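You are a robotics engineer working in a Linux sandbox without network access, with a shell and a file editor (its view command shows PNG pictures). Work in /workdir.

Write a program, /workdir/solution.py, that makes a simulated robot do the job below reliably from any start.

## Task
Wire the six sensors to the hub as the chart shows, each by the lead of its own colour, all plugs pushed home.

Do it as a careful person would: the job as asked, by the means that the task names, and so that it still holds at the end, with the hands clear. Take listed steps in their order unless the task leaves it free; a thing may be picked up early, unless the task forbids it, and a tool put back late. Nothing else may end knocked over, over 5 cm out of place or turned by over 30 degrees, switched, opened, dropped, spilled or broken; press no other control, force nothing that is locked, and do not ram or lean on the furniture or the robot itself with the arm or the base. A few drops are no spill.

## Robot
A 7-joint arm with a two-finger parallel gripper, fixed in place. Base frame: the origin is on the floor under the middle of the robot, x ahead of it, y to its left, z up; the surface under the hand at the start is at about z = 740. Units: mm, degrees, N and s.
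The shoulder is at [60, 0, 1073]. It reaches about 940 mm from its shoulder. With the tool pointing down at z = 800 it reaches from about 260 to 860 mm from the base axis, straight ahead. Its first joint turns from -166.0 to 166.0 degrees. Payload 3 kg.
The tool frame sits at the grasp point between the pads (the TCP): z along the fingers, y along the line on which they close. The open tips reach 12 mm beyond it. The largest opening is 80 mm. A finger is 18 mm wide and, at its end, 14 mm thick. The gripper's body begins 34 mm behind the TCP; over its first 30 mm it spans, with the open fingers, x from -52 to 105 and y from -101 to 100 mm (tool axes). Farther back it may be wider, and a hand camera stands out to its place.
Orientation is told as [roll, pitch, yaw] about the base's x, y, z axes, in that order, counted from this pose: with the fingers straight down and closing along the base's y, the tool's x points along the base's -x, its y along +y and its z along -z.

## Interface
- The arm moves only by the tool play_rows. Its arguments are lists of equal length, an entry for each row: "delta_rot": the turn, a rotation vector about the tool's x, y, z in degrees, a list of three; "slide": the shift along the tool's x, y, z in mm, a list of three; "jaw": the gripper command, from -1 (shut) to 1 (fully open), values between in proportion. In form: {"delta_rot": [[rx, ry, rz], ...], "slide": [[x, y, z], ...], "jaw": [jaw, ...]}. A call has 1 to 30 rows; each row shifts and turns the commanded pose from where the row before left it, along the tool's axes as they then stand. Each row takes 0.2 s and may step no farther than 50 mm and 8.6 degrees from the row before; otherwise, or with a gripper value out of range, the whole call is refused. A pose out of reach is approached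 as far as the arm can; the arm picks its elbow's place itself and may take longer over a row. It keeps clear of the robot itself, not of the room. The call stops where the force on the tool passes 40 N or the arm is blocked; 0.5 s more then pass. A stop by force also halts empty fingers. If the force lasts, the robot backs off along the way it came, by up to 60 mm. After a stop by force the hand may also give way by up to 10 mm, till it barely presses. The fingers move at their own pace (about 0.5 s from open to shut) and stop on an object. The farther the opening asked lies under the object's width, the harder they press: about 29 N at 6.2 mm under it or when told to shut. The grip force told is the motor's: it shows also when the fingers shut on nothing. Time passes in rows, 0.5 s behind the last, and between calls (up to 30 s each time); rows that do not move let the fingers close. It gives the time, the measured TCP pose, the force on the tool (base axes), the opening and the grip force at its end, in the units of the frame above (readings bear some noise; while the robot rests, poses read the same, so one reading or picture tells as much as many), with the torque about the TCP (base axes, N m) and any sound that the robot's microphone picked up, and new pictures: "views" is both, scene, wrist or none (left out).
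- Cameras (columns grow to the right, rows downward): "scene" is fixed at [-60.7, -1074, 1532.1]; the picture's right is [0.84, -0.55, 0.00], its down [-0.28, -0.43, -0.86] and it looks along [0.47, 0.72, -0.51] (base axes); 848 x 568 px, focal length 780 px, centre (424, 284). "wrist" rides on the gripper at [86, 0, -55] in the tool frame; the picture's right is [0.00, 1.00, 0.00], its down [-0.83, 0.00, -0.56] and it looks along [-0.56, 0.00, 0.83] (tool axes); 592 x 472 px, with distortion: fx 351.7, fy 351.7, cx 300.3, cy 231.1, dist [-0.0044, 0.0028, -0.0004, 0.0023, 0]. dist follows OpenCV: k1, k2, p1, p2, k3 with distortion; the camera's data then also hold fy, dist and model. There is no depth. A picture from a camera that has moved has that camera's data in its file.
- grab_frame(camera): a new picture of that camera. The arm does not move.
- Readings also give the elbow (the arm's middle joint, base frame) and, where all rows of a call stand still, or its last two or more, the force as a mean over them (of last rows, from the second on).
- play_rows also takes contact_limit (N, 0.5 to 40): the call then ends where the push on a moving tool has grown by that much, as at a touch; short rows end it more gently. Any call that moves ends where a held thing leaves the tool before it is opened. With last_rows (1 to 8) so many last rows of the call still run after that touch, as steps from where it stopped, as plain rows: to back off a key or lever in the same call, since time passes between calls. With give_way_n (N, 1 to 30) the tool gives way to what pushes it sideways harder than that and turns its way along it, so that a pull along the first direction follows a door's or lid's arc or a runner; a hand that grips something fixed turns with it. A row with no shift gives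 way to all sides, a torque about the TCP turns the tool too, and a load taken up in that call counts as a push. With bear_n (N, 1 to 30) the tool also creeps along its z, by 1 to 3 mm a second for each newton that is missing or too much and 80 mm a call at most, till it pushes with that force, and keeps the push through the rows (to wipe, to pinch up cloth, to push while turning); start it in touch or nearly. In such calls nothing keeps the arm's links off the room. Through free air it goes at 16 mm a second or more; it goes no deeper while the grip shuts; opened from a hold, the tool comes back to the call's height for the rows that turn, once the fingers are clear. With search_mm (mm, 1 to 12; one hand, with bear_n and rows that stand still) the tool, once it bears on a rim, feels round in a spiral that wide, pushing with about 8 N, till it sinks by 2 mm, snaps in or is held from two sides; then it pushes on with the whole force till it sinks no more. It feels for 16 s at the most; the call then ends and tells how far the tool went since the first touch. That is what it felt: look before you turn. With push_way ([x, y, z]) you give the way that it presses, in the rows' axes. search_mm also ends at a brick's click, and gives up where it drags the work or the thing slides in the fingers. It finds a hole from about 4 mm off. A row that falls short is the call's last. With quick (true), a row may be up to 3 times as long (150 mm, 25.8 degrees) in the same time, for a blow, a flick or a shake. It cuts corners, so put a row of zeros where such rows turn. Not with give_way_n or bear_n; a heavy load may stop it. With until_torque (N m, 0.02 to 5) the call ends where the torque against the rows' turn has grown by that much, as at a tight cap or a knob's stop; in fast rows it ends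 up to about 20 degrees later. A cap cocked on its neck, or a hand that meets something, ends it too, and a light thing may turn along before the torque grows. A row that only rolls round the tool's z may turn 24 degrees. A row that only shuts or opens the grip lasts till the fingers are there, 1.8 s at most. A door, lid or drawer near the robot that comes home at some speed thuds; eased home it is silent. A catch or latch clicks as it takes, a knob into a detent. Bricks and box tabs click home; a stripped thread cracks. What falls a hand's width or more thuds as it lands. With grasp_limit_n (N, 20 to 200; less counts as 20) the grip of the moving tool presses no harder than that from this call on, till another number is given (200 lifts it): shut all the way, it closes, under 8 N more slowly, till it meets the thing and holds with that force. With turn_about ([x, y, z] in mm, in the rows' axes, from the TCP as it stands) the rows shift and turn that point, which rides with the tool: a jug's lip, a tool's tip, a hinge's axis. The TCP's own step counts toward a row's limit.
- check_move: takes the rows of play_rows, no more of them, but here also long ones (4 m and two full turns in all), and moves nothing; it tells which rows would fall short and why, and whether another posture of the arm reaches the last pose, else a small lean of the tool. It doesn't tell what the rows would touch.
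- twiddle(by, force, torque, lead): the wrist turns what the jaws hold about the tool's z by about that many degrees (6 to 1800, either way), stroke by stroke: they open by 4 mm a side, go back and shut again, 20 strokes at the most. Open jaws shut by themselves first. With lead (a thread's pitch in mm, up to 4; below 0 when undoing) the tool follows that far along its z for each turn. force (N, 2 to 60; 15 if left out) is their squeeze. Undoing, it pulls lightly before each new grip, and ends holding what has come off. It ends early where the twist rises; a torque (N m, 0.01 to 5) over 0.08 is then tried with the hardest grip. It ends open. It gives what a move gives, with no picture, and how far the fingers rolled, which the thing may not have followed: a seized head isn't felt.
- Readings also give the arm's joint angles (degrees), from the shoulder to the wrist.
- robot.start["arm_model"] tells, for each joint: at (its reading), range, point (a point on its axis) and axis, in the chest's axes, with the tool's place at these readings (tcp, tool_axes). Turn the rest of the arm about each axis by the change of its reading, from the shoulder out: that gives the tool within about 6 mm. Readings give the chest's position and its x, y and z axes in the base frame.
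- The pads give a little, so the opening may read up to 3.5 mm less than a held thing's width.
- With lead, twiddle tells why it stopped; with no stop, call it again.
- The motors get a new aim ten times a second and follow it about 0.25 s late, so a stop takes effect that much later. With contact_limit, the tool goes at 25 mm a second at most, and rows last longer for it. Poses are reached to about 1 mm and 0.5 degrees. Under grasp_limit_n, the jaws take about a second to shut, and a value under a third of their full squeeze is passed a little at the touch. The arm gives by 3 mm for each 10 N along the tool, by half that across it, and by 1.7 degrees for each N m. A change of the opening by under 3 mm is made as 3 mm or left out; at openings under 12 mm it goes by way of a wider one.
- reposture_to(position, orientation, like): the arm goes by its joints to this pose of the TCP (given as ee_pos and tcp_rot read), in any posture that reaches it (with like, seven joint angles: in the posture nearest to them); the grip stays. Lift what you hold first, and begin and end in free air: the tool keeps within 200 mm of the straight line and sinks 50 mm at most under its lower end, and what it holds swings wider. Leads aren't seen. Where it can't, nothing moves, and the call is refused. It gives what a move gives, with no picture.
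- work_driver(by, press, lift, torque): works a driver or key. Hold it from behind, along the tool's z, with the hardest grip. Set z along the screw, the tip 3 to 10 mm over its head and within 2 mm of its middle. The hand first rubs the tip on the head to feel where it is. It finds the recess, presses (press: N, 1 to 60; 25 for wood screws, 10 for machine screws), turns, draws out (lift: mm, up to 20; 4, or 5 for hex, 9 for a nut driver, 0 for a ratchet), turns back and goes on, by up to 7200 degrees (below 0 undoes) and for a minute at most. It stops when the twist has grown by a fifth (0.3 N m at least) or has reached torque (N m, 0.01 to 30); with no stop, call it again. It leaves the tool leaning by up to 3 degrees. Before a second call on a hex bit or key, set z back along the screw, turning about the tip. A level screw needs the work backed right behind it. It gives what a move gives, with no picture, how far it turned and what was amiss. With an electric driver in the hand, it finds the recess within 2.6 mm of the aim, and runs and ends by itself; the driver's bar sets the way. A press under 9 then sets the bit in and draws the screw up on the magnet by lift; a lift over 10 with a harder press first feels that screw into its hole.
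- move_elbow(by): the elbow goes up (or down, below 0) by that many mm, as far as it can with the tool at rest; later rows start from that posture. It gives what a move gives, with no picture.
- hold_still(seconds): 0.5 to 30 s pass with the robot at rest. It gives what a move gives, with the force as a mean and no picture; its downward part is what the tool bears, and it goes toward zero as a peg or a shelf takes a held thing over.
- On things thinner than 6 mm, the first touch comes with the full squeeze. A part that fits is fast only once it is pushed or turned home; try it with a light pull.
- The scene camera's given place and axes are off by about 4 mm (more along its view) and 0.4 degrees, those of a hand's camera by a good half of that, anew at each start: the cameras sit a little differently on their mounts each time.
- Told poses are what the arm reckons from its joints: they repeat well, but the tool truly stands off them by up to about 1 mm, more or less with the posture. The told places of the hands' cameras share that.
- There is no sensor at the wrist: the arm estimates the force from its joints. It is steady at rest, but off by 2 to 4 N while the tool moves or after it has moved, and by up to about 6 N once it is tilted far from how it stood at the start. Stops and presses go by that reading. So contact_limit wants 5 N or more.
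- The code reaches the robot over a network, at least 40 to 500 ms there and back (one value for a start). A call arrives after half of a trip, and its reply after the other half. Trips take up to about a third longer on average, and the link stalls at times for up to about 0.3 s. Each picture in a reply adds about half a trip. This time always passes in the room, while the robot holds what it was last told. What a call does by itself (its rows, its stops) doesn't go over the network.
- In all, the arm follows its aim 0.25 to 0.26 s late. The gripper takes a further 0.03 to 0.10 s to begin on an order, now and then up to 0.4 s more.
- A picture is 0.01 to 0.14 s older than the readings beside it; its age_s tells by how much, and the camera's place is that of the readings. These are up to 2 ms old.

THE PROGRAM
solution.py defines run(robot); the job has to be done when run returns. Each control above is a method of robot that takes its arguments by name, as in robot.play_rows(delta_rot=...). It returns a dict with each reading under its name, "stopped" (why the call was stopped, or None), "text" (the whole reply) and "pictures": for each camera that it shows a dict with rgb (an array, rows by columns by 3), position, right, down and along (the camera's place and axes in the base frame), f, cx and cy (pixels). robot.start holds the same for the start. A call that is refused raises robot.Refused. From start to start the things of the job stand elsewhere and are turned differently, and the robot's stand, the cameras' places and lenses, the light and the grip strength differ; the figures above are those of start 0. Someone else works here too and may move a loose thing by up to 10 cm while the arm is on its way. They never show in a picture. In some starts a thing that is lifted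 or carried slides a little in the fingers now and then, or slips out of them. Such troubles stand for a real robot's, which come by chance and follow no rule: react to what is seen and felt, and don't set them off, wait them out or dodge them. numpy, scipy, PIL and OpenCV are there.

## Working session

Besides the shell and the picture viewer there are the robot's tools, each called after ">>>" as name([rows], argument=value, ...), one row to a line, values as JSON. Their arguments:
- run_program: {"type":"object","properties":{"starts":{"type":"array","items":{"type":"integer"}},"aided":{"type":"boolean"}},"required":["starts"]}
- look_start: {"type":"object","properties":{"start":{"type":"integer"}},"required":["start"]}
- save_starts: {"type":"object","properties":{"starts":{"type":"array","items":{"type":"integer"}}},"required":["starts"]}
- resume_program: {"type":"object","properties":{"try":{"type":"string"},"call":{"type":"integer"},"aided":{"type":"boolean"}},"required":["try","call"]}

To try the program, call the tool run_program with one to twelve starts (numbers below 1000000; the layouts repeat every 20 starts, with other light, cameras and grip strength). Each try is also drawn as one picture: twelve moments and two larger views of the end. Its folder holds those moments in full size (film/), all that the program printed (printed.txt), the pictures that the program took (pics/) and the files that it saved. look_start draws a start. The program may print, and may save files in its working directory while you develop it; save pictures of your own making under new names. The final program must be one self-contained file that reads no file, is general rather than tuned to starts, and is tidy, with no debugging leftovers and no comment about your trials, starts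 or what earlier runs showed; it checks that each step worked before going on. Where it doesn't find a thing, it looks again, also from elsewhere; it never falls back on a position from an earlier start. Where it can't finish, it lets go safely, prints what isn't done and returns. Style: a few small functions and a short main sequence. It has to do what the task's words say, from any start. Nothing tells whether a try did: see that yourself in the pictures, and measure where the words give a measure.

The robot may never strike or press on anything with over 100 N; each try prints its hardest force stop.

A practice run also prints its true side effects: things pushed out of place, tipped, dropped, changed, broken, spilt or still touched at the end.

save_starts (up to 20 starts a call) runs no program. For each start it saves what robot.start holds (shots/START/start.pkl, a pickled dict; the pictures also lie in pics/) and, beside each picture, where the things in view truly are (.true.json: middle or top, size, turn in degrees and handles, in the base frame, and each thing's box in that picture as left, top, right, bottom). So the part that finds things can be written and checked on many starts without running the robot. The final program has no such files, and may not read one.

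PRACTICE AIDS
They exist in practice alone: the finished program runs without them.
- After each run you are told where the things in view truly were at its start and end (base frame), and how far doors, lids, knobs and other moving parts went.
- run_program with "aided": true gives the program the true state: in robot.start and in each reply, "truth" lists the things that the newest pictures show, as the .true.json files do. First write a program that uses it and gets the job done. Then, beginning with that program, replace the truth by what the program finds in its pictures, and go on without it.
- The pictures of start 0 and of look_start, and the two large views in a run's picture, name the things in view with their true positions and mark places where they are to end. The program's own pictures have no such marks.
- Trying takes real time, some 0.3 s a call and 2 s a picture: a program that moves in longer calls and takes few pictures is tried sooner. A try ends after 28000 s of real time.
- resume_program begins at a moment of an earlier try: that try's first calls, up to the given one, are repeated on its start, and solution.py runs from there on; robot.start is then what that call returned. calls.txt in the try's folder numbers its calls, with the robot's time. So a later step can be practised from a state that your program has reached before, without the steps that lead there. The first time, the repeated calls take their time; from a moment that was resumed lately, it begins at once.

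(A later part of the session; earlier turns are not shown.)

View /workdir/v/a.png

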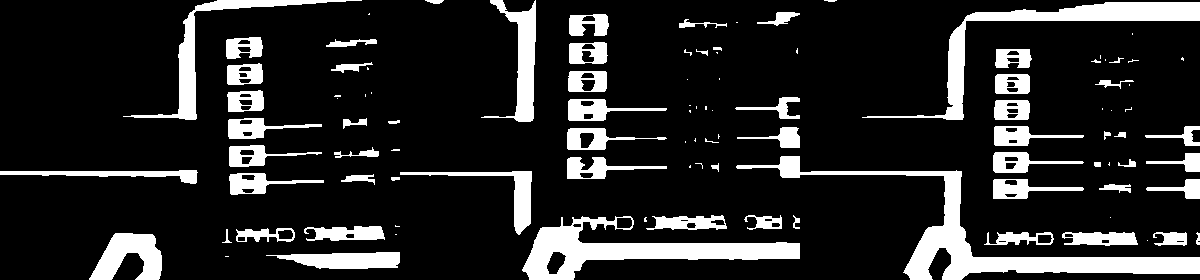

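```bash
cd /workdir && ls -la . src dev && cat src/a_base.py src/b_rig.py
```

```text
.:
total 52
drwxr-xr-x  9 agent agent  4096 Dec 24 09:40 .
drwxr-xr-x 22 root  root   4096 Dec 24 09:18 ..
drwxr-xr-x  2 agent agent  4096 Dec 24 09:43 dev
drwxr-xr-x  2 agent agent  4096 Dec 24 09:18 pics
drwxr-xr-x  8 agent agent  4096 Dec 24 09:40 runs
drwxr-xr-x 22 agent agent  4096 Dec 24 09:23 shots
-rw-r--r--  1 agent agent 16199 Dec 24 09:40 solution.py
drwxr-xr-x  2 agent agent  4096 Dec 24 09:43 src
drwxr-xr-x  3 agent agent  4096 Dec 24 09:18 start0
drwxr-xr-x  2 agent agent  4096 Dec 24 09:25 v

dev:
total 68
drwxr-xr-x 2 agent agent 4096 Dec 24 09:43 .
drwxr-xr-x 9 agent agent 4096 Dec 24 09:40 ..
-rw-r--r-- 1 agent agent 1721 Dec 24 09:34 base.py
-rw-r--r-- 1 agent agent 2755 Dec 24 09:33 col.py
-rw-r--r-- 1 agent agent  304 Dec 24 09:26 e.npy
-rw-r--r-- 1 agent agent  240 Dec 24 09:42 ed.py
-rw-r--r-- 1 agent agent 2842 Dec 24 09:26 geo.py
-rw-r--r-- 1 agent agent 1505 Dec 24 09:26 geo2.py
-rw-r--r-- 1 agent agent  870 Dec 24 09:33 hand.py
-rw-r--r-- 1 agent agent 1004 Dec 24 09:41 lib.py
-rw-r--r-- 1 agent agent 2621 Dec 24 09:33 rigfit.py
-rw-r--r-- 1 agent agent  608 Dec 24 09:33 rigs.npy
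-rw-r--r-- 1 agent agent  608 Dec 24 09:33 rigs2.npy
-rw-r--r-- 1 agent agent  706 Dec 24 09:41 t1.py
-rw-r--r-- 1 agent agent  305 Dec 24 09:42 t2.py
-rw-r--r-- 1 agent agent  442 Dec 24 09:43 t3.py
-rw-r--r-- 1 agent agent  526 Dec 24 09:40 tail_collect.py

src:
total 68
drwxr-xr-x 2 agent agent  4096 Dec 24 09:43 .
drwxr-xr-x 9 agent agent  4096 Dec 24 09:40 ..
-rw-r--r-- 1 agent agent 11919 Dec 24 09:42 a_base.py
-rw-r--r-- 1 agent agent  4493 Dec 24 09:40 b_rig.py
-rw-r--r-- 1 agent agent  3548 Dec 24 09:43 c_chart.py
-rw-r--r-- 1 agent agent  9028 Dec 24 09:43 d_plugs.py
-rw-r--r-- 1 agent agent  8503 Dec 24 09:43 e_plan.py
-rw-r--r-- 1 agent agent  8816 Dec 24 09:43 f_act.py
"""Wire six sensors to a hub as the chart behind them shows.

Once the rig is found, everything is reckoned in its frame: the origin is on the bench under
the middle of the hub's face, x points into the sockets, y to the left and z up.
A pose is [x, y, z, heading, lean, roll]; a lean above zero tips the hand back from the rig.
"""
from collections import Counter
from functools import cached_property, lru_cache
from itertools import combinations, product
from typing import NamedTuple

import cv2
import numpy as np
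from scipy.ndimage import map_coordinates
from scipy.optimize import least_squares, linear_sum_assignment
from scipy.spatial import cKDTree
from scipy.spatial.transform import Rotation

# The rig and the leads (mm). Lengths along a plug count from its middle toward its pin.
SENSOR_Y = {"blue": 335, "green": 255, "red": 175, "yellow": -175, "white": -255, "orange": -335}
PORT_Y = {1: 95, 2: 57, 3: 19, 4: -19, 5: -57, 6: -95}
COLOURS = tuple(SENSOR_Y)
BENCH_Z, SOCKET_Z = 740.0, 42.5
PLUG_TAIL, BARREL_REAR, BARREL_FRONT, PLUG_SEAT, PLUG_TIP = -26.0, -15.6, 7.7, 17.0, 26.0
PLUG_RADIUS, CABLE_RADIUS, CABLE_LENGTH = 7.5, 2.4, 400.0

# The chart: the width of a number's box in row spacings, and each digit as one pen stroke (x, y, x, y, ...).
BOX_WIDTH = 1.34
DIGIT_STROKES = {
    1: (1, 4, 7, 0, 7, 20, 1, 20, 12, 20),
    2: (1, 4, 3, 1, 6, 0, 10, 1, 11, 5, 10, 9, 3, 15, 1, 20, 12, 20),
    3: (1, 3, 4, 0, 8, 0, 11, 3, 10, 8, 5, 10, 10, 11, 12, 15, 10, 19, 6, 20, 2, 19, 0, 16),
    4: (10, 20, 10, 0, 8, 0, 0, 13, 0, 15, 13, 15),
    5: (11, 0, 2, 0, 1, 10, 6, 7, 10, 9, 12, 13, 10, 18, 6, 20, 2, 19, 1, 17),
    6: (11, 2, 7, 0, 3, 2, 1, 8, 1, 15, 3, 19, 7, 20, 11, 18, 12, 13, 10, 9, 6, 8, 1, 12)}

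# For each colour: its hues, its least saturation, and the mix of R, G and B that brings it out.
HUES = {"blue": (212, 245, 0.42), "green": (100, 170, 0.33), "red": (-16, 11, 0.42),
        "yellow": (34, 64, 0.48), "orange": (11, 34, 0.46)}
CONTRAST = {"blue": (-1, 0, 1), "green": (-1, 1, 0), "red": (1, -1, 0),
            "yellow": (0, 1, -1), "orange": (1, 0, -1)}

# The robot (mm, degrees).
SHOULDER = np.array([60.0, 0.0, 1073.0])
WRIST_BACK, WRIST_OUT, ARM_SPAN = 207.0, 88.0, 706.0
CAMERA_AT = np.array([86.0, 0.0, -55.0])
TOOL_DOWN = np.diag([-1.0, 1.0, -1.0])
HAND_CORNERS = np.array([(x, side * y, z) for side in (-1, 1) for x, y, z in (
    (-9, 30, 12), (9, 30, 12), (-20, 103, -34), (20, 103, -34), (-32, 104, -95), (32, 104, -95),
    (-52, 15, -35), (-52, 15, -85), (97, 15, -47), (112, 15, -68))], float)
CARRY_Z, RELEASE_OPENING = 78.0, 23.0


class Setback(Exception):
    """A step did not work out."""


# ---------------------------------------------------------------- geometry and motion

def direction(heading, pitch=0.0):
    heading, pitch = np.broadcast_arrays(np.radians(heading), np.radians(pitch))
    return np.stack([np.cos(heading) * np.cos(pitch), np.sin(heading) * np.cos(pitch), np.sin(pitch)], -1)


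def turn(axis, degrees):
    return Rotation.from_euler(axis, degrees, degrees=True).as_matrix()


def wrap(degrees):
    return (degrees + 180) % 360 - 180


def grid(*ranges):
    return np.stack(np.meshgrid(*ranges, indexing="ij"), -1).reshape(-1, len(ranges)).astype(float)


def axes_of(pose):
    return turn("ZXY", [pose[3], pose[5], -pose[4]]) @ TOOL_DOWN


def pose_of(position, axes):
    heading, roll, pitch = Rotation.from_matrix(axes @ TOOL_DOWN).as_euler("ZXY", degrees=True)
    return np.r_[position, heading, -pitch, roll]


def shifted(pose, by):
    return pose + np.r_[by, 0, 0, 0]


def withdrawn(pose, height):
    """The pose drawn back along the fingers until it is at this height."""
    along = axes_of(pose)[:, 2]
    return shifted(pose, along * (height - pose[2]) / along[2])


def hits_rig(pose):
    x, _, z = (pose[:3] + HAND_CORNERS @ axes_of(pose).T).T
    return bool(np.any(x > np.interp(z, [78, 80, 92, 96], [-3, 6, 6, 19])))


class Hand:
    """Moves the tool in the work frame and keeps track of its commanded pose."""

    def __init__(self, robot):
        self.robot, self.reply = robot, robot.start
        self.origin, self.frame, self.mount = np.array([0.0, 0.0, BENCH_Z]), np.eye(3), np.zeros(6)
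        self.opening, self.sounds = 80.0, ""
        self.pose = np.zeros(6)
        self.pose = self.measured()

    @property
    def width(self):
        return self.reply["grip_width"]

    def measured(self):
        pose = pose_of((self.reply["ee_pos"] - self.origin) @ self.frame,
                       self.frame.T @ turn("xyz", self.reply["tcp_rot"]) @ TOOL_DOWN)
        pose[3] = self.pose[3] + wrap(pose[3] - self.pose[3])
        return pose

    def move_frame(self, origin, heading):
        """Puts the work frame at this place and heading of the present one."""
        self.origin, self.frame = self.origin + self.frame @ origin, self.frame @ turn("z", heading)
        self.pose = np.r_[(self.pose[:3] - origin) @ turn("z", heading), self.pose[3] - heading, self.pose[4:]]

    def from_shoulder(self, pose):
        return pose[:3] - (SHOULDER - self.origin) @ self.frame

    def reaches(self, pose):
        along = axes_of(pose)[:, 2]
        wrist = self.from_shoulder(pose) - WRIST_BACK * along
        return np.hypot(np.linalg.norm(np.cross(wrist, along)) - WRIST_OUT, wrist @ along) <= ARM_SPAN

    def within_reach(self, pose):
        outward = self.from_shoulder(pose) * [1, 1, 0]
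        while not self.reaches(pose):
            pose = shifted(pose, -3 * outward / np.linalg.norm(outward))
        return pose

    def move(self, *goals, step=40.0, opening=None, rest=0, views=None, may_stop=False, **options):
        """Goes through the goals at `step` mm a row (one figure, or one for each goal)."""
        self.opening = self.opening if opening is None else opening
        path = [self.pose]
        for goal, size in zip(goals, np.broadcast_to(step, len(goals))):
            change = goal - path[-1]
            rows = max(1, np.linalg.norm(change[:3]) / size, np.abs(change[3:]).sum() / 8)
            path += list(np.linspace(path[-1], goal, int(np.ceil(rows)) + 1)[1:])
        path += [path[-1]] * rest
        for first in range(0, len(path) - 1, 30):
            if views and first + 31 >= len(path):
                options["views"] = views
            if not self._play(path[first:first + 31], options):
                if may_stop:
                    return False
                raise Setback(f"the arm {self.reply['stopped']}")
        return True

    def _play(self, path, options):
        axes = [axes_of(pose) for pose in path]
        turns = [Rotation.from_matrix(a.T @ b).as_rotvec(degrees=True).tolist() for a, b in zip(axes, axes[1:])]
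        slides = [((q - p)[:3] @ a).tolist() for a, p, q in zip(axes, path, path[1:])]
        jaw = [float(self.opening / 40 - 1)] * len(turns)
        self.reply = self.robot.play_rows(delta_rot=turns, slide=slides, jaw=jaw, **options)
        self.sounds += str(self.reply.get("heard") or "")
        nearest = min(path, key=lambda pose: np.linalg.norm(pose[:3] - self.measured()[:3]))
        self.pose = nearest if self.reply["stopped"] else path[-1]
        lagging = np.linalg.norm((self.measured() - self.pose)[:3]) > 3 + np.linalg.norm(self.reply["contact_force"])
        if self.reply["stopped"] or lagging:
            self.pose = self.measured()
        return not self.reply["stopped"]

    def set_opening(self, opening):
        self.move(opening=opening, rest=2, may_stop=True)

    def look(self, *goals, **options):
        self.move(*goals, rest=2, views="wrist", **options)
        return View(self.reply["pictures"]["wrist"], self, self.mount)

    def look_at(self, spot, back, height, heading=0.0, lean=0.0):
        """A picture from `back` mm before a spot on the bench and `height` mm above it."""
        pose = np.r_[[spot[0], spot[1], height] - back * direction(heading), heading, lean, 0]
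        return self.look(self.within_reach(shifted(pose, -axes_of(pose) @ CAMERA_AT)), opening=80.0)


# ---------------------------------------------------------------- pictures

def disc(size):
    return cv2.getStructuringElement(cv2.MORPH_ELLIPSE, (int(size) | 1,) * 2)


def sample(image, pixels):
    return map_coordinates(image, [pixels[..., 1], pixels[..., 0]], order=1, mode="nearest")


class View:
    """A picture with its camera's place in the work frame."""

    def __init__(self, picture, hand, mount=np.zeros(6)):
        self.rgb = np.ascontiguousarray(picture["rgb"])
        self.focus = np.array([picture["f"], picture.get("fy", picture["f"])])
        self.middle = np.array([picture["cx"], picture["cy"]])
        self.distortion = picture.get("dist", np.zeros(5))
        self.told_eye = (picture["position"] - hand.origin) @ hand.frame
        self.told_axes = hand.frame.T @ np.array([picture["right"], picture["down"], picture["along"]]).T
        self.opening, self.maps = hand.width, {}
        self.remount(mount)

    def remount(self, mount):
        self.eye = self.told_eye + self.told_axes @ mount[:3]
        self.axes = self.told_axes @ Rotation.from_rotvec(mount[3:], degrees=True).as_matrix()

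    def project(self, points):
        local = (points - self.eye) @ self.axes
        x, y = np.moveaxis(np.clip(local[..., :2] / np.maximum(local[..., 2:], 1), -2, 2), -1, 0)
        k1, k2, p1, p2, k3 = self.distortion
        r = x * x + y * y
        radial = 1 + r * (k1 + r * (k2 + r * k3)) + 2 * (p1 * y + p2 * x)
        return np.stack([x * radial + p2 * r, y * radial + p1 * r], -1) * self.focus + self.middle

    def place(self, pixels, height):
        """Roughly where these pixels' rays meet the level of this height."""
        ray = (pixels - self.middle) / self.focus @ self.axes[:, :2].T + self.axes[:, 2]
        return self.eye + ray * (height - self.eye[2]) / np.minimum(ray[..., 2:], -1e-3)

    def scale(self, points):
        """Pixels for each mm at these points."""
        return self.focus[0] / np.maximum((points - self.eye) @ self.axes[:, 2], 1)

    def shows(self, pixels):
        """Whether pixels of a wrist picture are inside it and clear of the fingers."""
        x, y = np.moveaxis((pixels - self.middle) / self.focus, -1, 0)
        inside = np.all((pixels > 1) & (pixels < np.array(self.rgb.shape[1::-1]) - 2), -1)
        return inside & ((y < 0.24) | (np.abs(x) < (self.opening - 12) / 220))

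    @cached_property
    def masks(self):
        smooth = cv2.GaussianBlur(self.rgb.astype(np.float32), (0, 0), 0.7)
        hue, saturation, value = cv2.split(cv2.cvtColor(smooth, cv2.COLOR_RGB2HSV))
        masks = {colour: ((hue - low) % 360 < high - low) & (saturation > least) & (value > 40)
                 for colour, (low, high, least) in HUES.items()}
        ground = cv2.resize(cv2.medianBlur(self.rgb.min(2)[::4, ::4].copy(), 31), value.shape[::-1])
        masks["white"] = (smooth.min(2) > np.minimum(1.33 * ground, 240)) & (saturation < 0.2)
        for colour in HUES:
            contrast = self.contrast(colour) * masks[colour]
            masks[colour] = contrast > 0.42 * cv2.dilate(contrast, disc(7))
        return {colour: mask.astype(np.uint8) for colour, mask in masks.items()}

    def thickness(self, colour):
        """Each pixel's depth inside this colour, bridging other leads that lie across it."""
        if colour not in self.maps:
            bridged = cv2.morphologyEx(self.masks[colour], cv2.MORPH_CLOSE, disc(7 * self.focus[0] / self.eye[2]))
            mask = bridged & cv2.dilate(np.max(list(self.masks.values()), 0), disc(3))
            self.maps[colour] = cv2.distanceTransform(mask, cv2.DIST_L2, 5)
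        return self.maps[colour]

    def contrast(self, colour):
        rgb = self.rgb.astype(np.float32)
        image = rgb @ np.float32(CONTRAST[colour]) if colour in CONTRAST else rgb.min(2)
        return cv2.GaussianBlur(np.maximum(image, 0), (0, 0), 0.7)


# ---------------------------------------------------------------- the rig and the chart

def sensor_blobs(view):
    """(place along the rig, place on the bench) for each patch that may be a sensor's housing."""
    blobs = []
    for colour in HUES:
        mask = cv2.morphologyEx(view.masks[colour], cv2.MORPH_CLOSE, disc(9))
        _, _, stats, middles = cv2.connectedComponentsWithStats(cv2.morphologyEx(mask, cv2.MORPH_OPEN, disc(9)))
        for area, middle in zip(stats[1:, cv2.CC_STAT_AREA], middles[1:]):
            spot = view.place(middle, SOCKET_Z)
            if 900 < area / view.scale(spot) ** 2 < 9000:
                blobs.append((SENSOR_Y[colour], spot[:2]))
    return blobs


def row_of_sensors(blobs):
    """The rig's rough origin and heading, if four housings stand in a row at their spacing."""
    best = {}
    for (y1, spot1), (y2, spot2) in combinations(blobs, 2):
        if y1 * y2 < 0 and abs(np.linalg.norm(spot1 - spot2) / abs(y1 - y2) - 1) < 0.1:
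            along = (spot1 - spot2) / (y1 - y2)
            row = {y: spot for y, spot in blobs if np.linalg.norm(spot1 + along * (y - y1) - spot) < 25}
            best = max(best, row, key=len)
    if len(best) < 4:
        return None
    along, middle = np.polyfit(list(best), list(best.values()), 1)
    heading = np.degrees(np.arctan2(-along[0], along[1]))
    return np.r_[middle, 0] - 18 * direction(heading), heading


def find_socket(view, y, slack):
    """The pixel of the empty socket near this place along the rig, or None."""
    steps = np.arange(-13 - slack, 13.1 + slack, 0.25)
    pixels = view.project(grid([0], y + steps, SOCKET_Z + steps)).reshape(len(steps), len(steps), 2)
    radius = np.hypot(*np.mgrid[-52:53, -52:53]) / 4
    target = cv2.GaussianBlur(np.float32((radius > 9.5) | (np.abs(radius - 4.75) < 1.25)), (0, 0), 2.5)
    match = cv2.matchTemplate(sample(view.rgb.max(2).astype(np.float32), pixels), target, cv2.TM_CCOEFF_NORMED)
    _, score, _, (column, row) = cv2.minMaxLoc(match)
    whole = view.shows(pixels[row + 14:row + 91:38, column + 14:column + 91:38]).all()
    return pixels[row + 52, column + 52] if score > 0.65 and whole else None


def align_frame(hand, views, places, slack):
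    """Fits the work frame and the camera's seat to the sockets. Tells how many sockets agree."""
    sights = [(view, y, pixel) for view, y in product(views, places)
              if (pixel := find_socket(view, y, slack)) is not None]
    if len(sights) < 4:
        return 0

    def misfit(x):
        for view in views:
            view.remount(x[4:])
        errors = [view.project(x[:3] + turn("z", x[3]) @ [0, y, SOCKET_Z]) - pixel for view, y, pixel in sights]
        return np.r_[np.ravel(errors), x[2] / 20, x[4:7] / 4, x[7:] / 0.5]

    fit = least_squares(misfit, least_squares(misfit, np.zeros(10), loss="soft_l1").x, loss="cauchy")
    hand.move_frame(fit.x[:3], fit.x[3])
    hand.mount = fit.x[4:]
    errors = np.linalg.norm(fit.fun[:-7].reshape(-1, 2), axis=1)
    return len({y for (_, y, _), error in zip(sights, errors) if error < 3})


def measure_rig(hand):
    """From a rough work frame to an exact one. Tells whether all twelve sockets were found."""
    if align_frame(hand, [hand.look_at((0, 0), 330, 380, lean=15)], SENSOR_Y.values(), 38) < 5:
        return False
    stands = ((270, 25, 20), (215, -25, -5), (60, 0, 25), (-60, 30, -5), (-215, 10, 25), (-270, -35, 5))
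    views = [hand.look_at((0, y), 130 + 1.5 * lean, 185 - 2.2 * lean, heading, lean) for y, heading, lean in stands]
    return align_frame(hand, views, [*SENSOR_Y.values(), *PORT_Y.values()], 14) == 12


def find_rig(hand):
    """Puts the work frame on the rig, looking all round for it if need be."""
    views = [View(picture, hand) for picture in hand.reply["pictures"].values()]
    for bearing in (20, 60, -20, -60, 0, 40, 100, -100, None):
        guess = row_of_sensors([blob for view in views for blob in sensor_blobs(view)])
        if guess:
            hand.move_frame(*guess)
            if measure_rig(hand):
                return
            views = []
        if bearing is not None:
            outward = direction(bearing) @ hand.frame
            spot = (SHOULDER - hand.origin) @ hand.frame + 330 * outward
            views.append(hand.look_at(spot, 0, 460, np.degrees(np.arctan2(outward[1], outward[0])), 5))
            views.append(View(hand.robot.grab_frame(camera="scene")["pictures"]["scene"], hand))
    raise Setback("the rig was not found")
```

```bash
cd /workdir && cat src/c_chart.py src/d_plugs.py
```

```text
def number_boxes(grey):
    """The outlines of the chart's six dark boxes, which stand evenly in a column; or None."""
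    dark = np.uint8(cv2.GaussianBlur(grey, (0, 0), 0.8) < 0.55 * cv2.dilate(cv2.blur(grey, (5, 5)), disc(41)))
    outlines, _ = cv2.findContours(cv2.morphologyEx(dark, cv2.MORPH_CLOSE, np.ones((1, 7))),
                                   cv2.RETR_LIST, cv2.CHAIN_APPROX_NONE)
    boxes = []
    for outline in outlines:
        middle, sides, _ = cv2.minAreaRect(outline)
        area = cv2.contourArea(outline)
        if 250 < area < 4000 and area > 0.65 * np.prod(sides) and 1.3 < max(sides) / min(sides) < 2.6:
            boxes.append((middle[1], middle[0], cv2.convexHull(outline)))
    for column in combinations(sorted(boxes, key=lambda box: box[:2])[:16], 6):
        steps = np.diff([box[:2] for box in column], axis=0)
        if np.abs(np.diff(steps, axis=0)).max() < 0.15 * steps[:, 0].min():
            return [box[2] for box in column]
    return None


def glyph(ink):
    """A figure brought to a standard place, size and strength."""
    moments = cv2.moments(ink)
    mass = moments["m00"] + 1e-9
    size = np.sqrt(moments["mu02"] / mass) / 7
    to_ink = [[size, 0, moments["m10"] / mass - 12 * size], [0, size, moments["m01"] / mass - 16 * size]]
    shape = cv2.warpAffine(ink, np.array(to_ink), (25, 33), flags=cv2.INTER_LINEAR | cv2.WARP_INVERSE_MAP)
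    shape = cv2.GaussianBlur(shape, (0, 0), 1).ravel() - shape.mean()
    return shape / (np.linalg.norm(shape) + 1e-9)


def drawn_digit(port):
    ink = np.zeros((70, 50), np.float32)
    cv2.polylines(ink, [np.int32(np.reshape(DIGIT_STROKES[port], (-1, 2)) * 2.5 + 10)], False, 1, 9)
    return glyph(cv2.GaussianBlur(ink, (0, 0), 2))


def chart_in(view):
    """The hub port for each colour, if the whole chart can be read in this picture; or None."""
    grey = cv2.cvtColor(view.rgb, cv2.COLOR_RGB2GRAY)
    boxes = number_boxes(grey)
    if boxes is None:
        return None
    shapes = [cv2.moments(box) for box in boxes]
    middles = np.array([(shape["m10"] / shape["m00"], shape["m01"] / shape["m00"]) for shape in shapes])
    figures, colours = [], []
    for shape, middle, down in zip(shapes, middles, -np.gradient(middles, axis=0)):
        slope = (shape["mu11"] - shape["mu02"] * down[0] / down[1]) / shape["mu20"]
        right = -np.array([1, slope]) * np.sqrt(12 * shape["mu20"] / shape["m00"]) / BOX_WIDTH
        rows, columns = np.mgrid[-30:31, -30:31] / 100
        patch = sample(np.float32(grey), middle + rows[..., None] * down + columns[..., None] * right)
        figures.append(glyph(np.maximum(patch - (0.65 * patch.min() + 0.35 * patch.max()), 0)))
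        line = middle + rows[..., None] * down + (columns[..., None] - 1.2) * right
        shares = {colour: sample(view.masks[colour], line).mean() for colour in HUES}
        colours.append(max(shares, key=shares.get) if max(shares.values()) > 0.03 else "white")
    likeness = np.array(figures) @ np.array([drawn_digit(port) for port in PORT_Y]).T
    rows, ports = linear_sum_assignment(likeness, maximize=True)
    if len(set(colours)) < 6 or likeness[rows, ports].min() < 0.7:
        return None
    return {colour: int(port) + 1 for colour, port in zip(colours, ports)}


def read_chart(hand):
    for y, back, height in ((-70, 120, 300), (-150, 90, 270), (30, 120, 320), (0, 170, 380), (-220, 130, 330)):
        if chart := chart_in(hand.look_at((0, y), back, height, lean=26)):
            return chart
    raise Setback("the chart could not be read")


# ---------------------------------------------------------------- plugs and cables

class Plug(NamedTuple):
    colour: str
    middle: np.ndarray
    heading: float
    pitch: float = 0.0
    quality: float = 0.0

    @property
    def axis(self):
        return direction(self.heading, self.pitch)

    def at(self, lengths):
        return self.middle + np.multiply.outer(lengths, self.axis)

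    def distance(self, points, first=PLUG_TAIL, last=PLUG_SEAT):
        """From the points to a stretch of the plug's axis."""
        return np.linalg.norm(points - self.at(np.clip((points - self.middle) @ self.axis, first, last)), axis=-1)

    def carried(self, start, end):
        """Where the plug gets to as the hand takes it from one pose to another."""
        rotation = axes_of(end) @ axes_of(start).T
        x, y, z = rotation @ self.axis
        return self._replace(middle=end[:3] + rotation @ (self.middle - start[:3]),
                             heading=np.degrees(np.arctan2(y, x)), pitch=np.degrees(np.arcsin(z)))

    def nudged(self, by):
        """The plug moved by (ahead, left, up, heading, pitch)."""
        return self._replace(middle=self.middle + turn("ZY", [self.heading, -self.pitch]) @ by[:3],
                             heading=self.heading + by[3], pitch=self.pitch + by[4])


def seated_plug(colour, y):
    return Plug(colour, np.array([-PLUG_SEAT, y, SOCKET_Z]), 0.0)


def outline(plug, eye):
    """Points on the edge of the coloured barrel as seen from the eye, and the edge's tangents."""
    axis, sight = plug.axis, eye - plug.at(BARREL_REAR)
    near = sight - axis * (sight @ axis)
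    rim = np.arccos(min(1, PLUG_RADIUS / np.linalg.norm(near)))
    near /= np.linalg.norm(near)
    side = np.cross(axis, near)
    shoulder = np.radians(np.linspace(100, 138, 5))
    angles = np.r_[[rim] * 8, np.radians(np.linspace(6, 66, 6)), shoulder if sight @ axis < 0 else np.pi - shoulder]
    lengths = np.tile(np.r_[np.linspace(-14, 6, 8), [BARREL_FRONT] * 6, [BARREL_REAR] * 5], 2)
    angles = np.r_[angles, -angles][:, None]
    points = plug.at(lengths) + PLUG_RADIUS * (np.cos(angles) * near + np.sin(angles) * side)
    return points, np.where(np.abs(angles) == rim, axis, np.cos(angles) * side - np.sin(angles) * near)


def find_edges(view, image, plug, reach):
    """For each outline point: the nearby pixel where the colour ends, the normal there, and a weight."""
    points, tangents = outline(plug, view.eye)
    pixels = view.project(points)
    normals = (view.project(points + 0.1 * tangents) - pixels)[:, ::-1] * [1, -1]
    outward = np.sum(normals * (pixels - pixels.mean(0)), 1, keepdims=True)
    normals *= np.copysign(1, outward) / (np.linalg.norm(normals, axis=1, keepdims=True) + 1e-9)
    steps = np.linspace(-1, 1, 41)
    tried = pixels + np.multiply.outer(steps * (1 + reach * view.scale(plug.middle)), normals)
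    drop = sample(image, tried - 1.2 * normals) - sample(image, tried + 1.2 * normals)
    best = np.argmax(drop * (1 - 0.5 * steps[:, None] ** 2), 0), np.arange(len(pixels))
    level = np.median(sample(image, (pixels + pixels.mean(0)) / 2))
    return tried[best], normals, np.clip(drop[best] / (0.07 * level + 3) - 0.6, 0, 1)


def fit_plug(views, guess, slack):
    """Fits the barrel to the pictures. `slack` is how far off the guess may be, as in Plug.nudged."""
    images, change = [view.contrast(guess.colour) for view in views], np.zeros(5)

    def gaps(x):
        plug = guess.nudged(x)
        return np.concatenate([np.sum((view.project(outline(plug, view.eye)[0]) - pixels) * normals, 1)
                               for view, (pixels, normals, _) in zip(views, edges)])

    for reach in (5, 3, 1.5, 0.7):
        edges = [find_edges(view, image, guess.nudged(change), reach) for view, image in zip(views, images)]
        weights = np.concatenate([weight for _, _, weight in edges])
        change = least_squares(lambda x: np.r_[np.arcsinh(gaps(x)) * weights, 1.5 * x / slack], change,
                               max_nfev=8).x
    plug = guess.nudged(change)
    filled = np.mean([sample(view.masks[plug.colour], view.project(plug.at(np.arange(-12, 6)))) for view in views])
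    return plug._replace(quality=np.mean(weights * (np.abs(gaps(change)) < 1.3))), filled


def girth(views, colour, points):
    """How deep (mm) points lie inside this colour by all views that show them; two at least, if there are."""
    least, shown = np.full(points.shape[:-1], np.inf), 0
    for view in views:
        pixels = view.project(points)
        seen = view.shows(pixels)
        depth = (sample(view.thickness(colour), pixels) - 0.5) / view.scale(points)
        least, shown = np.where(seen, np.minimum(least, depth), least), shown + seen
    return np.where(shown >= min(2, len(views)), np.maximum(least, 0), 0)


def find_plugs(views, colour, points):
    """The plugs of this colour among the points; with a single view, those that lie on the bench."""
    solid = len(views) > 1
    depth = girth(views, colour, points)
    points, depth, plugs = points[depth > 4.6], depth[depth > 4.6], []
    ways = grid(np.arange(-180, 180, 4), np.arange(-60, 61, 12) if solid else [0])
    behind = np.arange(2.0, 42, 2)
    for _ in range(6):
        if not len(points):
            break
        apart = np.linalg.norm(points - points[depth.argmax()], axis=1)
        core = points[(apart < 14) & (depth > 0.8 * depth.max())].mean(0)
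        points, depth = points[apart > 18], depth[apart > 18]
        trail = girth(views, colour, core - np.multiply.outer(behind, direction(*ways.T)))
        way = ways[np.argmax(np.minimum(trail.T, np.interp(behind, [6, 12, 24], [7, 3.5, 2.2])).sum(1))]
        guess = Plug(colour, core + 2.5 * direction(*way), *way)
        plug, filled = fit_plug(views, guess, [9, 9, 9, 20, 20] if solid else [9, 9, 0.3, 20, 1])
        if plug.quality > 0.45 and filled > 0.3:
            plugs.append(plug._replace(heading=wrap(plug.heading)))
    return distinct(plugs)


def distinct(plugs):
    """The plugs, best seen first, without second sightings."""
    kept = []
    for plug in sorted(plugs, key=lambda plug: -plug.quality):
        if all(other.distance(plug.middle) > 10 for other in kept):
            kept.append(plug)
    return kept


def loose_plugs(views, colour):
    bench = grid(np.arange(-400, -5, 2), np.arange(-560, 561, 2), [PLUG_RADIUS])
    return distinct([plug for view in views for plug in
                     find_plugs([view], colour, bench[np.abs(bench[:, 1] - 1.15 * view.eye[1]) < 215])])


def trace_cable(plug, points):
    """Follows the cable from the plug's tail through the points of its colour, 5 mm a step."""
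    path, way, misses = [plug.at(PLUG_TAIL)], -plug.axis, 0
    while len(path) < 26 and misses < 4:
        ahead = path[-1] + 5 * way
        near = points[np.linalg.norm((points - ahead) * [1, 1, 0.6], axis=1) < 5]
        misses = 0 if len(near) else misses + 1
        pull = near.mean(0) - ahead if len(near) else np.zeros(3)
        path.append(np.maximum(ahead + pull - way * (pull @ way), [-np.inf, -np.inf, CABLE_RADIUS]))
        way = way + (path[-1] - path[-2]) / 5
        way /= np.linalg.norm(way)
    return np.array(path[:len(path) - misses])


class Site(NamedTuple):
    """A plug, its cable's course, and points of the other cables and plugs around it."""
    plug: Plug
    cable: np.ndarray
    other_cables: np.ndarray
    other_plugs: np.ndarray


def site_in(views, guess, centre, seated):
    span = np.arange(-110, 111, 2.0)
    space = grid(centre[0] + span, centre[1] + span, np.arange(2.4, 56, 2.5))
    space = space[space[:, 0] < -4]
    matter = {colour: space[girth(views, colour, space) > 0.7] for colour in COLOURS}
    plugs = [plug for colour in COLOURS for plug in find_plugs(views, colour, matter[colour])]
    plugs.sort(key=lambda plug: (plug.colour != guess.colour, guess.distance(plug.middle)))
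    if not plugs or plugs[0].colour != guess.colour or guess.distance(plugs[0].middle) > 55:
        raise Setback(f"the {guess.colour} plug is not where it was seen")
    plug, cable = plugs[0], trace_cable(plugs[0], matter[guess.colour])
    own, squash = matter[plug.colour], np.array([1, 1, 0.45])
    off_cable = cKDTree(cable * squash).query(own * squash)[0] > 6
    off_plug = cKDTree(plug.at(np.arange(-22, 22, 2)) * squash).query(own * squash)[0] > 11
    matter[plug.colour] = own[off_cable & off_plug]
    for shiny in plugs:
        matter["white"] = matter["white"][shiny.distance(matter["white"], BARREL_FRONT, 20) > 11]
    others = [other.at(np.arange(-14, 20, 4)) for other in plugs[1:] + seated]
    return Site(plug, cable, np.vstack(list(matter.values())), np.reshape(others, (-1, 3)))


def inspect(hand, guess, seated):
    """Looks at a plug from three sides."""
    centre = np.minimum(guess.at(-30), [-60, np.inf, 0])
    stands = ((110, 190, -55, 0), (150, 135, 0, 16), (110, 190, 55, 0))
    return site_in([hand.look_at(centre, *stand) for stand in stands], guess, centre, seated)
```

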